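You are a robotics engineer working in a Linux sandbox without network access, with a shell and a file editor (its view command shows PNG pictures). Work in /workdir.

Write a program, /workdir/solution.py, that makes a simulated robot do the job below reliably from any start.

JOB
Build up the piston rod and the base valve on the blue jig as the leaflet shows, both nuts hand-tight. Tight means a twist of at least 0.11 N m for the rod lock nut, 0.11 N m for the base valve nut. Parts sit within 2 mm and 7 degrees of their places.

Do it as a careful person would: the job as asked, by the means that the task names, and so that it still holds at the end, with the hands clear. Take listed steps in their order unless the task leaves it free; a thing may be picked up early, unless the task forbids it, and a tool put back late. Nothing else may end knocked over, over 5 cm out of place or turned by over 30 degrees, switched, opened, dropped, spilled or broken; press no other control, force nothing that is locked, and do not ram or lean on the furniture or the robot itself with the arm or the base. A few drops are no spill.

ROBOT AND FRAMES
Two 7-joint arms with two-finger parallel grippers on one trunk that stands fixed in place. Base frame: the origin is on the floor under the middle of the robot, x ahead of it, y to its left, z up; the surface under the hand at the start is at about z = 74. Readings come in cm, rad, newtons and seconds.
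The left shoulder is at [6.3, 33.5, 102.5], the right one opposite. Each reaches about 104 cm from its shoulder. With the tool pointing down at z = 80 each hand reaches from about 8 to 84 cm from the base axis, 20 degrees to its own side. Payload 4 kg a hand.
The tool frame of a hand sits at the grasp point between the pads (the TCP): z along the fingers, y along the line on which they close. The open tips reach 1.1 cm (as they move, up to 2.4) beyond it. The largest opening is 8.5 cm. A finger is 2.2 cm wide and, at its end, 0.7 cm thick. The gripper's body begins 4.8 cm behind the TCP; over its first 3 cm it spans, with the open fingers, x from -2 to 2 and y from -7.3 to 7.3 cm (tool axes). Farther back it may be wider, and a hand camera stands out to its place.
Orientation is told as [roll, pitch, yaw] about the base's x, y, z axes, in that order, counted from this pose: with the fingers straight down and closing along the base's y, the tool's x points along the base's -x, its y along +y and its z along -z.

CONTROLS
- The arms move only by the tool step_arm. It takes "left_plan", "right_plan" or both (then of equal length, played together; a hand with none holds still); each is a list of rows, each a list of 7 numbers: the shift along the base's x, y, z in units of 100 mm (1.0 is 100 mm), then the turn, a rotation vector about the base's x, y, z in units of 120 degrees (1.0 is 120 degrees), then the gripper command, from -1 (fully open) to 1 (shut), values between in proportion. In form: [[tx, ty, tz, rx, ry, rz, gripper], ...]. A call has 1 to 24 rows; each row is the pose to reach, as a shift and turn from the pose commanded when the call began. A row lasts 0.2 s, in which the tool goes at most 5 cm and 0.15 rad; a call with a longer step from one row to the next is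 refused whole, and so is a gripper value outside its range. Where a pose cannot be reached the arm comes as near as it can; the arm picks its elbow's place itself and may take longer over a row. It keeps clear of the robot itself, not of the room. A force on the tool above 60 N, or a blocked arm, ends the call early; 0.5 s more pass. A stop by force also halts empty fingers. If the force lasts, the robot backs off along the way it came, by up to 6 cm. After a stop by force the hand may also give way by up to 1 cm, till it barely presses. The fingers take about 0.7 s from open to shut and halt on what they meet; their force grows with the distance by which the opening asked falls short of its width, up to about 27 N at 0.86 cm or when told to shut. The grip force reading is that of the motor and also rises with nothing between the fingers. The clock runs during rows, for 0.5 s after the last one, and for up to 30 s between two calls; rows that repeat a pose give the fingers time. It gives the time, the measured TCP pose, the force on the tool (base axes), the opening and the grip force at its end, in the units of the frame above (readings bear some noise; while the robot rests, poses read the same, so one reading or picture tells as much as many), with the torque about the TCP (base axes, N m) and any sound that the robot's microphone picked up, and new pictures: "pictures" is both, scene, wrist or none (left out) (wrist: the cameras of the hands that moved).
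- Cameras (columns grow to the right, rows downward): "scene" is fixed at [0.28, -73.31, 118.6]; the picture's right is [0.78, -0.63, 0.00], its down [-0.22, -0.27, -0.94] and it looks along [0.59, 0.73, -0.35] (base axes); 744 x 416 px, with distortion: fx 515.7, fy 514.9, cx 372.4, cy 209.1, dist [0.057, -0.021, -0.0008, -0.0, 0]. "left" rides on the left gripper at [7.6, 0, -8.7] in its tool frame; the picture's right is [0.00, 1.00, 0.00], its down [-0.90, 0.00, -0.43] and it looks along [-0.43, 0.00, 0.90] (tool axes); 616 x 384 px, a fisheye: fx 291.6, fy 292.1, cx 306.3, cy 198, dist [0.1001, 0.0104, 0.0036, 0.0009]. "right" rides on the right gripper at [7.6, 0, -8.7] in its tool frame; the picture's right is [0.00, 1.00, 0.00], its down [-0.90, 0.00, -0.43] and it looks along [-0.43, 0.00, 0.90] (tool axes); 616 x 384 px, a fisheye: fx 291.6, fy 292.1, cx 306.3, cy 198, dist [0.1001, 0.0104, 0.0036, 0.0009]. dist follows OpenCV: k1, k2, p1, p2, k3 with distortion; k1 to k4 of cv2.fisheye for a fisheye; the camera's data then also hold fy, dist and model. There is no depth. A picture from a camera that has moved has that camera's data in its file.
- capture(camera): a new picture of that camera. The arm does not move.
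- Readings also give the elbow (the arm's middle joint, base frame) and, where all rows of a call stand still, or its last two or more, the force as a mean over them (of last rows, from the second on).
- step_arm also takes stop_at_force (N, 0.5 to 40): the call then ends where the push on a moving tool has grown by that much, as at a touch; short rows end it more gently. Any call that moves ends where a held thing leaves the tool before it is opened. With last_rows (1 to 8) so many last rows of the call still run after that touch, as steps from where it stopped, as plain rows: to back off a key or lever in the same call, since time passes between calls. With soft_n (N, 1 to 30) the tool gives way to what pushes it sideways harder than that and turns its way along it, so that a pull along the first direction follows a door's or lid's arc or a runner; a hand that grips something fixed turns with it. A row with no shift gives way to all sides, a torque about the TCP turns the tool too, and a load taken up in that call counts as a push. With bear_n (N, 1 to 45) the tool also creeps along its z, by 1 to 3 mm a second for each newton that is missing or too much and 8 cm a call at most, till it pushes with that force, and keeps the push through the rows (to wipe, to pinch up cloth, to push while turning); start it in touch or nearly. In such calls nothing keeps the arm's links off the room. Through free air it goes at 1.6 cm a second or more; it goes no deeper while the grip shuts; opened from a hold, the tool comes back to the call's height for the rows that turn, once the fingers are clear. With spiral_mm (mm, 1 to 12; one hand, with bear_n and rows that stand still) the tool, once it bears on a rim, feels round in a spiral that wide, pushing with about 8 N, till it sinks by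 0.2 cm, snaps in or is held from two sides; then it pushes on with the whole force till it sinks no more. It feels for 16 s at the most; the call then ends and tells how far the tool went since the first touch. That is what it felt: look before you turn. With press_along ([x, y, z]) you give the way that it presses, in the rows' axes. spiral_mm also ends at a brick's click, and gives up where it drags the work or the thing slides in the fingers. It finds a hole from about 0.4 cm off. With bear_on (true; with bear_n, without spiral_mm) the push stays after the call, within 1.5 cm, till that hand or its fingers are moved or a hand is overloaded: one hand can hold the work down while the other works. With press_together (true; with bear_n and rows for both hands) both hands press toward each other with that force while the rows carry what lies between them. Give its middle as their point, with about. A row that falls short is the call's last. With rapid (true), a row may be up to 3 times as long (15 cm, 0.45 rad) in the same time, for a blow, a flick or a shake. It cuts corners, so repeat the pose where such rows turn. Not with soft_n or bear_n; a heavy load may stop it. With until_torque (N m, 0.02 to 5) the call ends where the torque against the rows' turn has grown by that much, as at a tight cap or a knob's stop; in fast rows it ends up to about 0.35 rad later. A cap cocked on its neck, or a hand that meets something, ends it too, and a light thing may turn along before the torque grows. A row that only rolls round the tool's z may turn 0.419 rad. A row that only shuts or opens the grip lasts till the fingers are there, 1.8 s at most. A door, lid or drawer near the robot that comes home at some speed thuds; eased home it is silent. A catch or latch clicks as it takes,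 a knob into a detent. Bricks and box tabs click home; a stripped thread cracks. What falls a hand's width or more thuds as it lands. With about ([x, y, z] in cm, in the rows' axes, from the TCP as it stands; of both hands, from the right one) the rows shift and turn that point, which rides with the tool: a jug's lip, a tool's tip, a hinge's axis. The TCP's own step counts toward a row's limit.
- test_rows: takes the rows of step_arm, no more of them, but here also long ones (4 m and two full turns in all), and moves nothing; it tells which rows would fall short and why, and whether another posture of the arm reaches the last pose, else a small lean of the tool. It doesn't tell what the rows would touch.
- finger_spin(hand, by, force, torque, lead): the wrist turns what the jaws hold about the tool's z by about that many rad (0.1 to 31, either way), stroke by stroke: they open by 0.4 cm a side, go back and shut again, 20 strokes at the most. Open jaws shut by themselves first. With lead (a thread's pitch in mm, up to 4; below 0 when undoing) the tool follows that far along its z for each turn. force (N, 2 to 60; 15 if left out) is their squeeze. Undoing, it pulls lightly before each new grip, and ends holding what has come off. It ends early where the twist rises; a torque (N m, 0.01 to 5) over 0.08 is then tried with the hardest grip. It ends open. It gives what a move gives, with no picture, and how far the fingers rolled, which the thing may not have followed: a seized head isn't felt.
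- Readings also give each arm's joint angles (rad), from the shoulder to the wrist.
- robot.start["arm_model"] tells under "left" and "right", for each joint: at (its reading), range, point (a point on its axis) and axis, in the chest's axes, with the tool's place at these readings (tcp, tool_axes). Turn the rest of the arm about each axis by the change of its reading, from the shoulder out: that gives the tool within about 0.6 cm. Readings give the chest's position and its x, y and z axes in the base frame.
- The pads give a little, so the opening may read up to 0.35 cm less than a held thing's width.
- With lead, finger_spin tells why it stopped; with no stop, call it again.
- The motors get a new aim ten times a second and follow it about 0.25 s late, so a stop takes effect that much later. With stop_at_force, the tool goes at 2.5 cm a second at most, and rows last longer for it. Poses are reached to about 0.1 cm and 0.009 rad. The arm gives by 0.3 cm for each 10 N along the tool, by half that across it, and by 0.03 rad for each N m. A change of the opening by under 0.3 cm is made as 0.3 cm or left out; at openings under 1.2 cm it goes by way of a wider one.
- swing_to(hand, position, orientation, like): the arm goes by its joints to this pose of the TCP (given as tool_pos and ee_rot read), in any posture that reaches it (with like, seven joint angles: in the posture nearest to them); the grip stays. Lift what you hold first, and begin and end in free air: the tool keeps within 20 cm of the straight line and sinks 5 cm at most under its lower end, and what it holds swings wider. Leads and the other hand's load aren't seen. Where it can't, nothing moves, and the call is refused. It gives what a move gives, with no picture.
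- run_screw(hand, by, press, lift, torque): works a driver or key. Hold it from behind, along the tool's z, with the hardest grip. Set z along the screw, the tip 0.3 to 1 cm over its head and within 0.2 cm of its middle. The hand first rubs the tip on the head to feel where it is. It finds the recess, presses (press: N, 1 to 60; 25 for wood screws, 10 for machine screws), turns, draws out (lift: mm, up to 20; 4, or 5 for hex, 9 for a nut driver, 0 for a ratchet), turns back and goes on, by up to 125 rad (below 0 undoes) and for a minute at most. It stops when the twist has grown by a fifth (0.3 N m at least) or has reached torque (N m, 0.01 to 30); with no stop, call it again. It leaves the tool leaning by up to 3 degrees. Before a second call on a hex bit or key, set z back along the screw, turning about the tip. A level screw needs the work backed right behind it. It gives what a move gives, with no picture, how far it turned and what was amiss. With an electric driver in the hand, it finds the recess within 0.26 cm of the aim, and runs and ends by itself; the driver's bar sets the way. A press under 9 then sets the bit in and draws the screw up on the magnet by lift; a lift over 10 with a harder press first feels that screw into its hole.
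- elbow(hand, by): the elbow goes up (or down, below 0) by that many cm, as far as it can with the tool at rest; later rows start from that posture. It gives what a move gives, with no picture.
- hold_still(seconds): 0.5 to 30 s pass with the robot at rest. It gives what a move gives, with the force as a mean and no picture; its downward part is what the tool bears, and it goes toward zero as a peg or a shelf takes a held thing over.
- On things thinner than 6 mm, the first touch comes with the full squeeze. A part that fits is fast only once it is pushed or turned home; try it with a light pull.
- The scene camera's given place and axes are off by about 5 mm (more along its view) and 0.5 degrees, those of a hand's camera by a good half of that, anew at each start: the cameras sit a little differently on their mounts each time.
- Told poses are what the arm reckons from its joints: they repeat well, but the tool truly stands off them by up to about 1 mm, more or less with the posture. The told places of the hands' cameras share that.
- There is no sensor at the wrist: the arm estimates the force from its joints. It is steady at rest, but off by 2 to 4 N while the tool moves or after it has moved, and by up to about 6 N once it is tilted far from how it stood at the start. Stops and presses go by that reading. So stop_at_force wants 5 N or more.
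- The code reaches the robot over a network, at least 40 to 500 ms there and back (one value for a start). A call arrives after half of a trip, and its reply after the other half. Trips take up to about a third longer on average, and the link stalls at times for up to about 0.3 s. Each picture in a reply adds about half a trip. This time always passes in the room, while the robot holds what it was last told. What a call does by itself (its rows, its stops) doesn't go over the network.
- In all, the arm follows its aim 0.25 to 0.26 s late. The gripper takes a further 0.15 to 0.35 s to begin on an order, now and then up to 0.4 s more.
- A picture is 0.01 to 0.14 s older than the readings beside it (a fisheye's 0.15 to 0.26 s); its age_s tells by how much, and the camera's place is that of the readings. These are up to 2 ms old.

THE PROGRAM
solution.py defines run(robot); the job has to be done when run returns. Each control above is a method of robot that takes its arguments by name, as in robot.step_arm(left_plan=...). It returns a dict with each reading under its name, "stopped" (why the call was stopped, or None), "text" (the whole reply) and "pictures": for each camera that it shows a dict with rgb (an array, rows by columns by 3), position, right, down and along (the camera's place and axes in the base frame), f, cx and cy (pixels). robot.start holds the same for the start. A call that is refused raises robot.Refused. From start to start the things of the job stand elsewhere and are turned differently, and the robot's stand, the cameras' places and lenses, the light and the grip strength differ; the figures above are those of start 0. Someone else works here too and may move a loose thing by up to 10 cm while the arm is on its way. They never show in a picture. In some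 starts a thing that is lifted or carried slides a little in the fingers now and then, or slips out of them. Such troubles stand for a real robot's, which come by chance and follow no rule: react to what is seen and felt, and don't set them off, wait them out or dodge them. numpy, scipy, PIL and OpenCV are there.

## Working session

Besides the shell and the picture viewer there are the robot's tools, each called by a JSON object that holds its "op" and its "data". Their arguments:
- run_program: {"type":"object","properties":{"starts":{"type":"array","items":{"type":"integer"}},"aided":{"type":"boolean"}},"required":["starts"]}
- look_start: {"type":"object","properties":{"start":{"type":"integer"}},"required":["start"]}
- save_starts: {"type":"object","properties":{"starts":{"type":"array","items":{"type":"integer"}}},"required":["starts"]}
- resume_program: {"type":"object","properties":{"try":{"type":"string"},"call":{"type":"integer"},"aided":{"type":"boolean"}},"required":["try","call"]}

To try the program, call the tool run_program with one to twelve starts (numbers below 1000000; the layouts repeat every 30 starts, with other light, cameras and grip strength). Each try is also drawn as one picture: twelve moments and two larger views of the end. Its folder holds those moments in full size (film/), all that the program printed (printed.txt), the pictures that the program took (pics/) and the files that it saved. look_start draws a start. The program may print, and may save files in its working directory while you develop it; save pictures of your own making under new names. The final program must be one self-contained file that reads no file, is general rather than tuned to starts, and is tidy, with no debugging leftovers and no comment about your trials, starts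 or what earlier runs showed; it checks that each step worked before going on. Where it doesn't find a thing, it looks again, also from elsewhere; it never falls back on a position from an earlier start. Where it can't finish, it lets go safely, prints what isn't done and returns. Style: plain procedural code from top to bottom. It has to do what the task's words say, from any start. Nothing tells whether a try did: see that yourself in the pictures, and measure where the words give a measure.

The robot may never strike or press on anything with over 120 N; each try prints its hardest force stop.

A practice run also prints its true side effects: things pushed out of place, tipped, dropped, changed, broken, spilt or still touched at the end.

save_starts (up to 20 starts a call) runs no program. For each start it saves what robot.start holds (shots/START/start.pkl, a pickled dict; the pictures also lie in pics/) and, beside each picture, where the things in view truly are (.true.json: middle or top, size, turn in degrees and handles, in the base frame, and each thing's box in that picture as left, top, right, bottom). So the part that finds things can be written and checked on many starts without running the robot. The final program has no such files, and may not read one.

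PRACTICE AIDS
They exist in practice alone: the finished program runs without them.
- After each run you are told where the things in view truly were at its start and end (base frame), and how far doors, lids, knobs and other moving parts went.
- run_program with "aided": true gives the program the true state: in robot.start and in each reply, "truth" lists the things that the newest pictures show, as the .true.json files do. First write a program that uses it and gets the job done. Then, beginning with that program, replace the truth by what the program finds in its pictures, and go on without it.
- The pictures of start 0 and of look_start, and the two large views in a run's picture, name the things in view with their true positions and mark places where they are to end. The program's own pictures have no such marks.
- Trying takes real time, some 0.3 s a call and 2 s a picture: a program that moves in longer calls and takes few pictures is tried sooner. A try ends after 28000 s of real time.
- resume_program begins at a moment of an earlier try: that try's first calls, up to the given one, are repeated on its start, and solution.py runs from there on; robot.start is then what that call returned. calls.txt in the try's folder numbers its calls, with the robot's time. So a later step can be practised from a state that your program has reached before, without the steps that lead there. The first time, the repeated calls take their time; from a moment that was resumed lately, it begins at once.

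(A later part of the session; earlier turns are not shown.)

View /tmp/a.png

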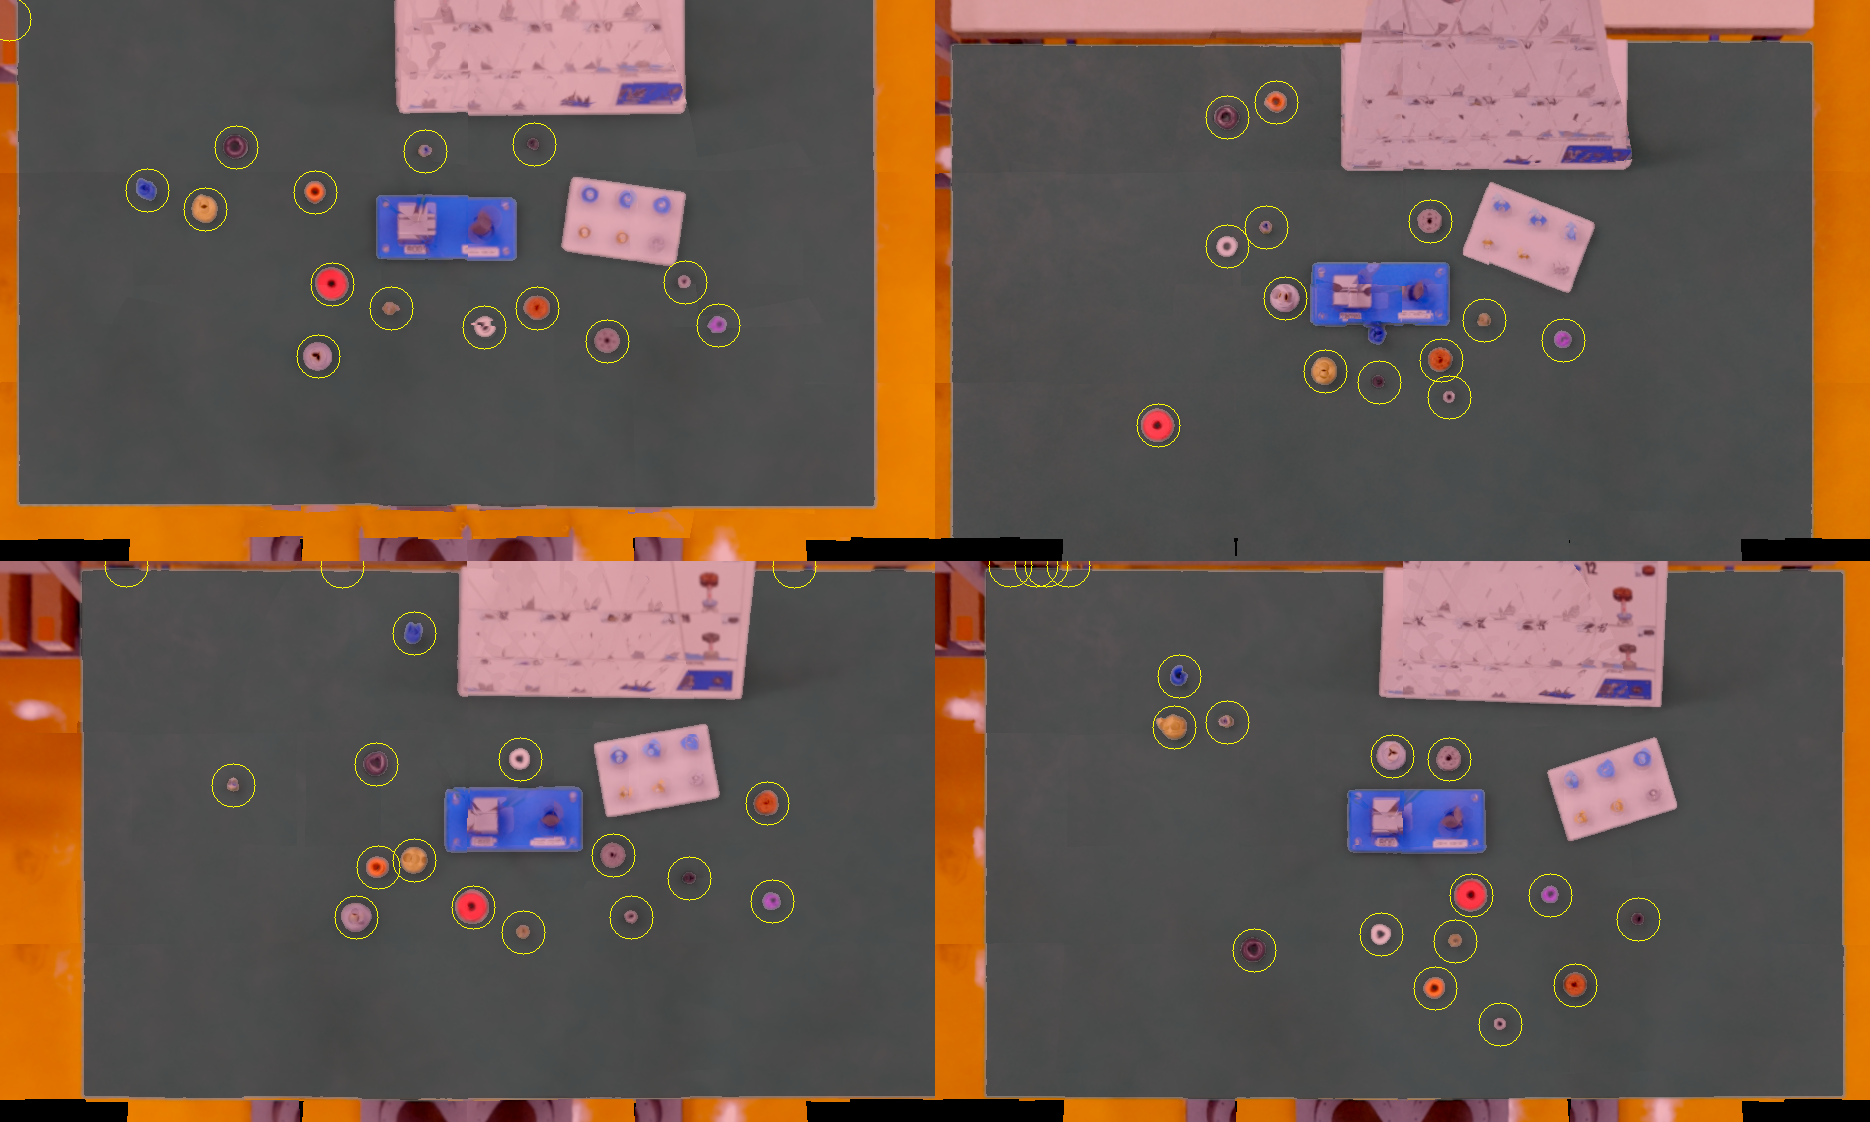

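```bash
cd /workdir; ls; ls dev; ls runs | tail -30; nproc; free -g
```

```text
dev
pics
runs
shots
solution.py
start0
ba.py
base.py
data_run.py
dio.py
e1.py
e2.py
e3.py
fing.py
geo.py
lib.py
mont.py
p1_core.py
p2_see.py
p3_plan.py
t1.py
t2.py
t3.py
tail.py
006_start0
007_start0
008_start0
009_start0
010_start0
011_start0
012_start0
013_start0
014_start0
015_start0
016_start31
016_start34
016_start46
016_start50
017_start31
017_start34
017_start46
017_start50
018_start60
018_start61
018_start62
018_start63
018_start65
018_start66
018_start67
018_start68
018_start69
018_start70
018_start71
018_start72
2
               total        used        free      shared  buff/cache   available
Mem:               3           0           3           0           0           3
Swap:              0           0           0
```

```bash
cd /workdir/dev; cat p1_core.py; cat p2_see.py
```

```text
"""Builds up the piston rod and the base valve on the blue jig.

Lengths are in cm, angles in degrees. A pose is (x, y, z, azimuth, tilt): the fingers lean
by the tilt from straight down toward the azimuth, with the hand camera on the upper side.
"""
from types import SimpleNamespace

import cv2
import numpy as np
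from scipy import ndimage, optimize
from scipy.spatial.transform import Rotation

TABLE = 74.0
TRAVEL = 106.0
CELL = 0.15
ROD_AT, NEST_AT = 4.5, -5.5
CLAMP_TOP = TABLE + 4.2
SIDE = {"left": 1, "right": -1}
CAMERA_PLACE = np.array([7.6, 0.0, -8.7])
CAMERA_AXES = np.array([[0, 1, 0], [-0.9026, 0, -0.4305], [-0.4305, 0, 0.9026]])
TOOL_AT_ZERO = np.diag([-1.0, 1.0, -1.0])

now = SimpleNamespace()


# ---------------------------------------------------------------- moving

def heading(angle):
    return np.array([np.cos(np.radians(angle)), np.sin(np.radians(angle))])


def wrap(angle, period=360):
    return (angle + period / 2) % period - period / 2


def tool_axes(azimuth, tilt):
    turn = Rotation.from_euler("ZY", [azimuth, -tilt], degrees=True)
    return turn.as_matrix() @ np.diag([1.0, -1.0, -1.0])


def measured_axes(hand):
    return Rotation.from_euler("xyz", now.reply[hand + "_ee_rot"]).as_matrix() @ TOOL_AT_ZERO


def pose_of(hand):
    axes = measured_axes(hand)
    azimuth = np.degrees(np.arctan2(axes[0, 1], -axes[1, 1]))
    tilt = np.degrees(np.arctan2(axes[2, 0], -axes[2, 2]))
    return np.array([*now.reply[hand + "_tool_pos"], azimuth, tilt])


def opening(hand):
    return now.reply[hand + "_gripper_width"]


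def shifted(pose, dx=0.0, dy=0.0, dz=0.0):
    return np.array(pose, float) + [dx, dy, dz, 0, 0]


def at_height(pose, z):
    return shifted(pose, dz=z - pose[2])


def rows_for(hand, poses):
    place, axes = np.array(now.reply[hand + "_tool_pos"]), measured_axes(hand)
    rows = []
    for pose in poses:
        turn = Rotation.from_matrix(tool_axes(*pose[3:]) @ axes.T).as_rotvec() / np.radians(120)
        rows.append([float(v) for v in (*(pose[:3] - place) / 10, *turn, now.grip[hand])])
    return rows


def move(hand, *targets, step=4.5, turn=7.5, width=None, hold=0, **options):
    """Goes through the poses in straight lines; tells whether the last one was reached."""
    if width is not None:
        now.grip[hand] = float(np.clip(1 - width / 4.27, -1, 1))
    path, pose = [], pose_of(hand)
    for target in targets:
        way = np.array(target, float) - pose
        way[3] = wrap(way[3])
        count = int(max(1, np.ceil(np.linalg.norm(way[:3]) / step), np.ceil(np.hypot(*way[3:]) / turn)))
        path += [pose + way * (k + 1) / count for k in range(count)]
        pose = path[-1]
    path += [pose] * hold
    while path:
        part, path = path[:24], path[24:]
        now.reply = now.robot.step_arm(**{hand + "_plan": rows_for(hand, part)}, **options)
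        miss = pose_of(hand) - part[-1]
        if now.reply["stopped"] or np.abs(miss[:3]).max() > 0.5 or np.abs(wrap(miss[3:])).max() > 2.5:
            return False
    return True


def settle(hand, pose, within=0.04):
    for _ in range(4):
        if np.abs(pose_of(hand)[:3] - pose[:3]).max() < within:
            return
        move(hand, pose)


def arm_posture(hand, pose):
    """Joint angles with the elbow straight up, the wrist's distance from the shoulder, and the elbow."""
    side, axes, upper, fore = SIDE[hand], tool_axes(*pose[3:]), 42.1, 31.4
    shoulder = np.array([6.0, 33.0 * side, 102.5])
    wrist = np.array(pose[:3]) - 31.0 * axes[:, 2] - shoulder
    span, plane = np.linalg.norm(wrist), np.arctan2(wrist[1], wrist[0])
    bend = np.arccos(np.clip((span ** 2 - upper ** 2 - fore ** 2) / (2 * upper * fore), -1, 1))
    lean = np.arccos(wrist[2] / span) - np.arctan2(fore * np.sin(bend), upper + fore * np.cos(bend))
    rest = Rotation.from_euler("ZY", [plane, lean + bend]).as_matrix().T @ axes @ np.diag([-1.0, -1.0, 1.0])
    roll, pitch, spin = np.arctan2(rest[1, 2], rest[0, 2]), np.arccos(np.clip(rest[2, 2], -1, 1)), np.arctan2(rest[2, 1], -rest[2, 0])
    if abs(roll) > np.pi / 2:
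        roll, pitch, spin = wrap(roll + np.pi, 2 * np.pi), -pitch, wrap(spin + np.pi, 2 * np.pi)
    elbow = shoulder + upper * np.array([np.sin(lean) * np.cos(plane), np.sin(lean) * np.sin(plane), np.cos(lean)])
    return np.array([-side * plane, lean, 0, bend, side * roll, pitch, side * spin]), span, elbow


def swing(hand, pose):
    """Goes by the joints to a pose in free air, ending with the elbow up."""
    orientation = Rotation.from_matrix(tool_axes(*pose[3:]) @ TOOL_AT_ZERO).as_euler("xyz")
    try:
        now.reply = now.robot.swing_to(hand=hand, position=[float(v) for v in pose[:3]],
                                       orientation=orientation.tolist(), like=arm_posture(hand, pose)[0].tolist())
    except now.robot.Refused:
        return False
    return np.abs(pose_of(hand)[:3] - pose[:3]).max() < 1


def rise(hand):
    pose = pose_of(hand)
    if pose[2] < TRAVEL - 1:
        move(hand, at_height(pose, TRAVEL))


def park(hand):
    rest = np.array([30, 52 * SIDE[hand], 110, 0, 10.0])
    if np.linalg.norm(pose_of(hand)[:3] - rest[:3]) > 3:
        rise(hand)
        if not swing(hand, rest):
            move(hand, rest)


# ---------------------------------------------------------------- cameras

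def mounted(view, mount):
    """The view with its camera placed by the tool's pose and a correction of the mount."""
    axes = CAMERA_AXES @ Rotation.from_rotvec(mount[3:]).as_matrix().T @ view["tool"].T
    return dict(view, axes=axes, place=view["tcp"] + view["tool"] @ (CAMERA_PLACE + mount[:3]))


def tones(rgb):
    """Redness, blueness and lightness of each pixel as logarithms, counted from the green bench's."""
    logs = np.log(cv2.GaussianBlur(rgb.astype(np.float32), (0, 0), 0.6) + 12)
    tone = np.dstack([logs[..., 0] - logs[..., 1], logs[..., 2] - logs[..., 1], logs[..., 1]])
    bench = (tone[..., 0] < -0.2) & (np.abs(tone[..., 1]) < 0.3) & (tone[..., 2] > 4)
    return tone - (np.median(tone[bench], axis=0) if bench.sum() > 500 else np.float32([-0.4, -0.1, 4.9]))


def look(hand):
    now.reply = now.robot.step_arm(**{hand + "_plan": [[0, 0, 0, 0, 0, 0, now.grip[hand]]]}, pictures="wrist")
    view = dict(now.reply["pictures"][hand], hand=hand, tool=measured_axes(hand), opening=opening(hand),
                tcp=np.array(now.reply[hand + "_tool_pos"]))
    view["tone"] = tones(view["rgb"])
    return mounted(view, now.mount[hand])


def project(view, points):
    local = (np.asarray(points, float) - view["place"]) @ view["axes"].T
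    off = np.hypot(local[..., 0], local[..., 1]) + 1e-9
    angle = np.arctan2(off, local[..., 2])
    scale = angle * np.polyval([*view["dist"][3::-1], 1], angle ** 2) / off
    return local[..., :2] * scale[..., None] * [view["f"], view["fy"]] + [view["cx"], view["cy"]]


def camera_over(x, y, z, azimuth, tilt):
    """The pose that puts the hand's camera at this place."""
    return np.array([*(np.array([x, y, z]) - tool_axes(azimuth, tilt) @ CAMERA_PLACE), azimuth, tilt])


# ---------------------------------------------------------------- finding things

def sample(view, points):
    """The tones at these points, and where the picture shows them free of the fingers."""
    pixels = project(view, points).astype(np.float32)
    column, row = pixels[..., 0], pixels[..., 1]
    aside = np.abs(column - view["cx"])
    clear = (row > 3) & (aside < 300) & ((row < 215) | ((row < 330) & (aside < 11 * view["opening"] - 10)))
    return cv2.remap(view["tone"], column, row, cv2.INTER_LINEAR), clear


def level_grid(centre, half, step, z):
    xs, ys = (c + np.arange(-round(h / step), round(h / step) + 1) * step for c, h in zip(centre, half))
    return np.stack(np.meshgrid(xs, ys, [z], indexing="ij"), -1)[:, :, 0]


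def fused(views, grid):
    """Tones on the grid as the median of the three steepest views, and where any view shows it."""
    layers, slants = [], []
    for view in views:
        tone, clear = sample(view, grid)
        ray = grid - view["place"]
        layers.append(tone)
        slants.append(np.where(clear, np.hypot(ray[..., 0], ray[..., 1]) / -ray[..., 2], 9))
    order = np.argsort(slants, axis=0)[:3]
    layers = np.take_along_axis(np.array(layers), order[..., None], 0)
    slants = np.take_along_axis(np.array(slants), order, 0)
    return np.median(np.where(slants[..., None] < 1.1, layers, layers[0]), axis=0), slants[0] < 1.1


def bare_bench(tone, seen):
    colour = np.hypot(tone[..., 0], tone[..., 1])
    green = ((colour < 0.1) & seen).astype(np.float32)
    light = cv2.GaussianBlur(tone[..., 2] * green, (0, 0), 14) / (cv2.GaussianBlur(green, (0, 0), 14) + 1e-3)
    odd = np.hypot(colour, 0.3 * (tone[..., 2] - light))
    labels, _ = ndimage.label((cv2.GaussianBlur(odd, (0, 0), 1) < 0.15) & seen)
    sizes = np.bincount(labels.ravel()) * CELL ** 2
    return (labels > 0) & (sizes[labels] > 15)


def small_things(tone, seen, bench, grid):
    """Spots on the bench that have the size of a part: place, and radius with rim and core tones."""
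    depth = cv2.GaussianBlur(ndimage.distance_transform_edt(~bench) * CELL, (0, 0), 1)
    peaks = (depth == ndimage.maximum_filter(depth, 19)) & (depth > 0.4) & (depth < 2.7)
    spots = []
    for i, j in np.argwhere(peaks):
        near = np.s_[max(i - 25, 0):i + 26, max(j - 25, 0):j + 26]
        places, radius = grid[near][..., :2], depth[i, j] + 0.1
        away = np.linalg.norm(places - grid[i, j, :2], axis=-1)
        if not seen[near][away < radius + 0.3].all() or bench[near][np.abs(away - radius - 0.8) < 0.15].mean() < 0.6:
            continue
        body = ~bench[near] & (away < radius + 0.5)
        xy, radius = places[body].mean(axis=0), np.sqrt(body.sum() / np.pi) * CELL
        away = np.linalg.norm(places - xy, axis=-1)
        rim = np.median(tone[near][(away > 0.45 * radius) & (away < 0.8 * radius)], axis=0)
        if all(np.linalg.norm(xy - spot["xy"]) > 1.4 for spot in spots):
            spots.append({"xy": xy, "looks": np.r_[radius, rim, tone[near][away < 0.4].mean(axis=0)]})
    return spots


def find_plate(mask, grid, length, width):
    """Middle and heading of the long side of the patch that has this size, or None."""
    labels, count = ndimage.label(ndimage.binary_opening(mask, iterations=2))
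    for label in range(1, count + 1):
        body = ndimage.binary_fill_holes(labels == label) if (labels == label).sum() * CELL ** 2 > 60 else None
        if body is None:
            continue
        body = ndimage.binary_opening(body, iterations=1)
        middle, sides, angle = cv2.minAreaRect(grid[body][:, :2].astype(np.float32))
        if abs(max(sides) - length) < 1.8 and abs(min(sides) - width) < 1.8:
            return np.array(middle, float), angle + (0 if sides[0] > sides[1] else 90)
    return None


def on_plate(plate, along, across):
    middle, angle = plate
    return middle + along * heading(angle) + across * heading(angle + 90)


def find_jig(tone, grid):
    """The blue plate, heading from the nest toward the rod's clamp, or None."""
    blue = (tone[..., 1] > 0.5) & (tone[..., 0] < 0.2)
    jig = find_plate(blue, grid, 20.3, 9.2)
    if jig is not None:
        offset = grid[..., :2] - jig[0]
        along, across = offset @ heading(jig[1]), offset @ heading(jig[1] + 90)
        light = [np.median(tone[..., 2][(np.abs(along - end) < 1.8) & (np.abs(across) < 1.8)]) for end in (4.5, -5.5)]
        jig = jig[0], wrap(jig[1] + (0 if light[0] > light[1] else 180))
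    return jig


def find_board(tone, bench, grid):
    white = ~bench & (tone[..., 0] > 0.2) & (np.abs(tone[..., 1] - 0.15) < 0.3) & (tone[..., 2] > 0.1)
    return find_plate(white, grid, 17.2, 11.2)


def find_leaflet(bench, grid):
    """The x of the leaflet's foot and the y of its two ends, or None."""
    rows, columns = np.flatnonzero(bench.sum(axis=1) > 60), np.flatnonzero(bench.sum(axis=0) > 60)
    inner = np.s_[rows[0] + 15:rows[-1] - 15, columns[0] + 15:columns[-1] - 15]
    labels, count = ndimage.label(ndimage.binary_opening(~bench[inner], np.ones((3, 3)), iterations=18))
    best = None
    for label in np.unique(labels[-20:]):
        points = grid[inner][labels == label]
        if label and (best is None or len(points) > len(best)):
            best = points
    if best is None:
        return None
    foot = best[best[:, 0] < best[:, 0].min() + 2.5]
    return best[:, 0].min(), foot[:, 1].min(), foot[:, 1].max()
```

```bash
cd /workdir/dev; cat p3_plan.py; cat data_run.py; cat tail.py lib.py dio.py; cat ba.py
```

```text
# ---------------------------------------------------------------- choosing poses

def finger_reach(width):
    return np.sqrt(5.749 ** 2 - (width / 2 - 0.57) ** 2) - 3.3


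def grip_point(width, tilt):
    """The lowest point between the pads, in the tool's frame."""
    return np.array([-1.1 if tilt > 5 else 0.0, 0.0, finger_reach(width)])


def pose_for(xy, z, azimuth, tilt, width):
    """The pose that puts the lowest point between the pads at this place."""
    return np.array([*(np.array([*xy, z]) - tool_axes(azimuth, tilt) @ grip_point(width, tilt)), azimuth, tilt])


def hand_spheres(width):
    """Spheres (x, y, z, radius in the tool's frame) that cover the fingers, gripper, camera and wrist."""
    tip, half = finger_reach(width), width / 2
    chains = [((0, 0, -9.5, 4.2), (0, 0, -31, 5.2), 8), ((-3.6, 0, -8.8, 2.2), (-3.6, 0, -10.2, 2.2), 2),
              ((4, 0, -12, 1.3), (8.3, 0, -10, 2.1), 4), ((6.8, -3.2, -15.3, 2.2), (6.8, 3.2, -15.3, 2.2), 4)]
    for side in (-1, 1):
        knuckle, joint = (0, side * (half + 1.1), tip - 4, 1.4), (0, side * 5.6, -6.3, 1.8)
        chains += [((x, side * (half + 0.35), tip - 0.3, 0.45), knuckle, 7) for x in (-0.8, 0, 0.8)]
        chains += [(knuckle, joint, 6), (joint, (0, 0, -7, 2.5), 4)]
    return np.vstack([np.linspace(*chain) for chain in chains])


def block(xy, top, radius=0.0, half=(0.0, 0.0), angle=0.0):
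    """A thing that stands on the bench, as an upright box with rounded corners."""
    return [*xy, *half, *heading(angle), radius, top]


def clearance(hand, poses, width, blocks):
    """The least gap between the hand or forearm, at any of these poses, and the blocks."""
    local, blocks, spheres = hand_spheres(width), np.array(blocks), []
    for pose in poses:
        axes = tool_axes(*pose[3:])
        spheres.append(np.c_[pose[:3] + local[:, :3] @ axes.T, local[:, 3]])
        spheres.append(np.linspace([*(pose[:3] - 31 * axes[:, 2]), 5.5], [*arm_posture(hand, pose)[2], 5.5], 7))
    spheres = np.vstack(spheres)[:, None]
    dx, dy = spheres[..., 0] - blocks[:, 0], spheres[..., 1] - blocks[:, 1]
    along = np.abs(dx * blocks[:, 4] + dy * blocks[:, 5]) - blocks[:, 2]
    across = np.abs(dy * blocks[:, 4] - dx * blocks[:, 5]) - blocks[:, 3]
    aside = np.maximum(np.hypot(np.maximum(along, 0), np.maximum(across, 0)) - blocks[:, 6], 0)
    return (np.hypot(aside, np.maximum(spheres[..., 2] - blocks[:, 7], 0)) - spheres[..., 3]).min()


def strain(hand, pose):
    """How awkward a pose is for the arm; infinite where it is out of reach."""
    joints, span, _ = arm_posture(hand, pose)
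    if not 28 < span < 72 or abs(joints[5]) > 1.92 or abs(joints[6]) > 2.6 or abs(joints[0]) > 2:
        return np.inf
    return 0.3 * joints[6] ** 2 + 0.3 * joints[5] ** 2 + 0.01 * (max(span - 62, 0) ** 2 + max(38 - span, 0) ** 2)


def entry_over(hand, pose):
    """A pose at travel height over this one, drawn toward the shoulder as far as the reach needs."""
    entry = at_height(pose, max(TRAVEL, pose[2]))
    inward = np.array([6, 33 * SIDE[hand]]) + 31 * tool_axes(*pose[3:])[:2, 2] - pose[:2]
    for _ in range(25):
        if arm_posture(hand, entry)[1] < 71:
            break
        entry = shifted(entry, *inward / np.linalg.norm(inward))
    return entry


def way_down(hand, pose, hover):
    """Poses from travel height down to this one; the last stretch, from the hover, is plumb."""
    over = shifted(pose, dz=hover)
    return [entry_over(hand, over), over, pose]


def way_cost(hand, way, width, blocks):
    cost = max(strain(hand, pose) for pose in way[1:])
    if not np.isfinite(cost + strain(hand, way[0])):
        return np.inf
    gap = clearance(hand, [*np.linspace(way[0], way[1], 5), way[2]], width, blocks)
    return cost + 2 * max(2.2 - gap, 0) ** 2 if gap > 0.15 else np.inf


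def fixed_blocks():
    foot, low, high = now.leaflet
    blocks = [block(now.jig[0], TABLE + 1.6, 0, (10, 4.5), now.jig[1]),
              block(on_plate(now.jig, ROD_AT, 0), CLAMP_TOP, 0, (2.8, 2.8), now.jig[1])]
    blocks += [block((foot + k + 10, (low + high) / 2), TABLE + 2.2 * k + 2.5, 0, (10.5, (high - low) / 2 + 0.7))
               for k in range(12)]
    if now.board is not None:
        blocks.append(block(now.board[0], TABLE + 1.1, 0, (8.6, 5.6), now.board[1]))
    return blocks


def run(robot):
    now.robot,now.reply=robot,robot.start
    now.grip={h:-1. for h in SIDE}; now.mount={h:np.zeros(6) for h in SIDE}
    for h in SIDE: park(h)
    V=[]; now.tag='survey'
    for h,s in SIDE.items():
        for k,(x,y,t) in enumerate([(34,38,15),(55,38,18),(76,38,32),(76,12,32),(55,12,18),(34,12,15)]):
            q=camera_over(x,s*y,117,0,t)
            ok=swing(h,q) if k==0 else move(h,q)
            V.append(look(h))
            if not ok: print('fail',h,x,y,now.reply['text'][-300:])
        park(h)
    g=level_grid((62,0),(42,70),CELL,74.6); tone,seen=fused(V,g); bench=bare_bench(tone,seen)
    S=small_things(tone,seen,bench,g); now.jig=find_jig(tone,g); now.board=find_board(tone,bench,g); now.leaflet=find_leaflet(bench,g)
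    print(len(S),now.jig,now.board)
    rod=on_plate(now.jig,4.5,0); nest=on_plate(now.jig,-5.5,0)
    things=[(s['xy'],74.) for s in S]+[(on_plate(now.board,a,b),75.4) for a in (-5.6,0,5.6) for b in (-2.8,2.8)]
    B=fixed_blocks()+[block(rod,95,2),block(nest,78.2,1.6)]
    for h,s in SIDE.items():
        now.tag='calib'
        a0=np.degrees(np.arctan2(now.jig[0][1]-33*s,now.jig[0][0]-6))
        P=[camera_over(*now.jig[0]+d*heading(a0+da),z,a0+da,t) for d,z,da,t in [(0,119,0,20),(-6,111,-70,25),(-6,111,70,25),(0,110,120,8),(0,110,-120,8),(0,110,0,5),(-6,111,0,45)]]
        P+=[pose_for(rod,96.5,a0-s*25,38,2.5)]
        for k,q in enumerate(P):
            if not np.isfinite(strain(h,q)): print('strain',h,k,arm_posture(h,q)[:2]); continue
            if k==0: ok=swing(h,q)
            else:
                c=pose_of(h); mid=(c+q)/2; mid[3]=a0+(wrap(c[3]-a0)+wrap(q[3]-a0))/2
                ok=move(h,mid,q,width=8.5)
            if not ok: print('fail calib',h,k,now.reply['text'][-200:])
            look(h)
        for n,(xy,z) in enumerate(things):
            if (xy[1]>now.jig[0][1]/2)!=(s>0): continue
            O=B+[block(p,77,1.5) for p,_ in things if p is not xy and np.linalg.norm(p-xy)>1]
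            C=[(way_cost(h,w,4.5,O)+.05*abs(t-38),a,t,w) for t in (38,46,32) for a in range(-180,180,15) for w in [way_down(h,pose_for(xy,z+.15,a,t,3),5)]]
            c,a,t,w=min(C,key=lambda c:c[0])
            if not np.isfinite(c): print('no plan',h,xy); continue
            rise(h); 
            if not swing(h,w[0]): print('no swing',h,xy,a,t); continue
            if not move(h,w[1],width=5): print('fail hover',h,xy,a,t,now.reply['text'][-200:])
            now.tag=('hover',xy,z); look(h); move(h,w[0])
        park(h)

# ======== dev only
import pickle as _pk, traceback as _tb
np.set_printoptions(precision=2,suppress=True,linewidth=220)
_LOG=[]
_look=look
def look(hand):
    v=_look(hand); _LOG.append(dict({k:x for k,x in v.items() if k not in('rgb','tone')},clock=now.reply['clock'],truth=now.reply.get('truth'),tag=getattr(now,'tag',''),sum=int(v['rgb'].astype(np.int64).sum()))); return v
_run=run
def run(robot):
    try: _run(robot)
    finally: _pk.dump(_LOG,open('views.pkl','wb'))
import glob as _g
for _f in sorted(_g.glob('/workdir/dev/p[0-9]_*.py')): exec(compile(open(_f).read(),_f,'exec'))
from dio import views,grid as mgrid
import pickle,glob,sys,json
import pickle,glob,numpy as np,cv2
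from PIL import Image
from p1_core import tones
np.set_printoptions(precision=2,suppress=True,linewidth=220)
def views(run):
    run=run if '/' in run else '/workdir/runs/'+run
    L=pickle.load(open(run+'/views.pkl','rb')); P={}
    for f in glob.glob(run+'/pics/*.png'):
        if 'scene' in f: continue
        a=np.array(Image.open(f).convert('RGB')); P[int(a.astype(np.int64).sum())]=(a,f)
    out=[]
    for v in L:
        if v['sum'] in P: v['rgb'],v['file']=P[v['sum']]; v['tone']=tones(v['rgb']); out.append(v)
    return out
def grid(ims,cols,out):
    h=max(i.shape[0] for i in ims); w=max(i.shape[1] for i in ims)
    W=np.zeros((h*((len(ims)+cols-1)//cols),w*cols,3),np.uint8)
    for k,i in enumerate(ims):
        if i.ndim==2: i=np.dstack([i]*3)
        W[k//cols*h:k//cols*h+i.shape[0],k%cols*w:k%cols*w+i.shape[1]]=np.clip(i,0,255)
    Image.fromarray(W).save(out)
from geo import *
import glob
from scipy.spatial.transform import Rotation as Rot
from scipy.optimize import least_squares
from scipy import ndimage as ndi
np.set_printoptions(precision=3,suppress=True,linewidth=200)
A0=np.array([[0,1,0],[-.9026,0,-.4305],[-.4305,0,.9026]]); C0=np.array([7.6,0,-8.7])
def patch(c,P,half,res):
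    g=np.arange(-half,half+res/2,res); X,Y=np.meshgrid(g,g,indexing='ij')
    uv=project(c,np.stack([X+P[0],Y+P[1],0*X+P[2]],-1)).astype(np.float32)
    return cv2.remap(c['rgb'],uv[...,0],uv[...,1],cv2.INTER_CUBIC).astype(float),X,Y
def screw(c,P):
    P=np.array(P,float)
    for it in range(4):
        im,X,Y=patch(c,P,.9,.04); r=np.hypot(X,Y)
        b=im[...,2]-im[...,0]; ring=np.median(b[(r>.62)&(r<.8)]); core=np.percentile(b[r<.6],10)
        w=np.clip(((ring-b)/(ring-core)-.25)*2,0,1)*(r<(.8 if it==0 else .68))
        P[:2]+=[(w*X).sum()/w.sum(),(w*Y).sum()/w.sum()]
    area=w.sum()*.0016
    ok=ring>40 and ring-core>.55*ring and .35<area<.95 and np.percentile(b[(r>.66)&(r<.76)],5)>.6*ring
    return (project(c,P) if ok else None),area
def runpics(run):
    L=pickle.load(open(run+'/log.pkl','rb')); out=[]
    for h in ('left','right'):
        fs=[load(f) for f in sorted(glob.glob(f'{run}/pics/*_{h}.png'))]
        for r in L:
            if h in r['pictures']:
                c=min(fs,key=lambda f:np.abs(f['position']-r['pictures'][h]['position']).sum()+np.abs(f['along']-r['pictures'][h]['along']).sum()+abs(f['age_s']-r['pictures'][h]['age_s']))
                c=dict(c,hand=h,tcp=np.array(r[h+'_tool_pos']),R=Rot.from_euler('xyz',r[h+'_ee_rot']).as_matrix()@np.diag([-1,1,-1.]),w=r[h+'_gripper_width'],clock=r['clock']); out.append(c)
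    return out
def fix(c,p,mode):
    if mode=='cam': R=axes(c).T@A0; t=c['position']-R@C0
    elif mode=='mix': R=axes(c).T@A0; t=c['tcp']
    else: R,t=c['R'],c['tcp']
    A=A0@Rot.from_rotvec(p[3:6]).as_matrix().T@R.T
    return dict(c,position=t+R@(C0+p[:3]),right=A[0],down=A[1],along=A[2])
if __name__=='__main__':
    cs=runpics('../runs/006_start0')
    for c in cs[::2]: print(c['hand'],c['position']-c['tcp']-axes(c).T@A0@C0, Rot.from_matrix(axes(c).T@A0@c['R'].T).as_rotvec()*1000)
    c=cs[8]; 
    F0=np.array([onz(c,(226+(u-480)/3,160+v/3),75.3) for u,v in [(609,413),(776,458),(879,34),(726,-3)]]); print(F0)
    for h in ('left','right'):
        obs=[(c,k,screw(c,F0[k])[0]) for c in cs if c['hand']==h for k in range(4)]; obs=[o for o in obs if o[2] is not None]
        for mode in ('cam','mix','tcp'):
            def res(v):
                F=np.c_[v[6:14].reshape(4,2),[v[14]]*4]
                return np.r_[np.concatenate([project(fix(c,v,mode),F[k])-uv for c,k,uv in obs]),v[:3]/.3*.3,v[3:6]/.006*.3]
            r=least_squares(res,np.r_[np.zeros(6),F0[:,:2].ravel(),75.3],x_scale='jac',loss='soft_l1',f_scale=.5)
            print(h,mode,len(obs),'rms',r.fun[:-6].std().round(3),r.x[:3],np.degrees(r.x[3:6]),r.x[6:])
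```

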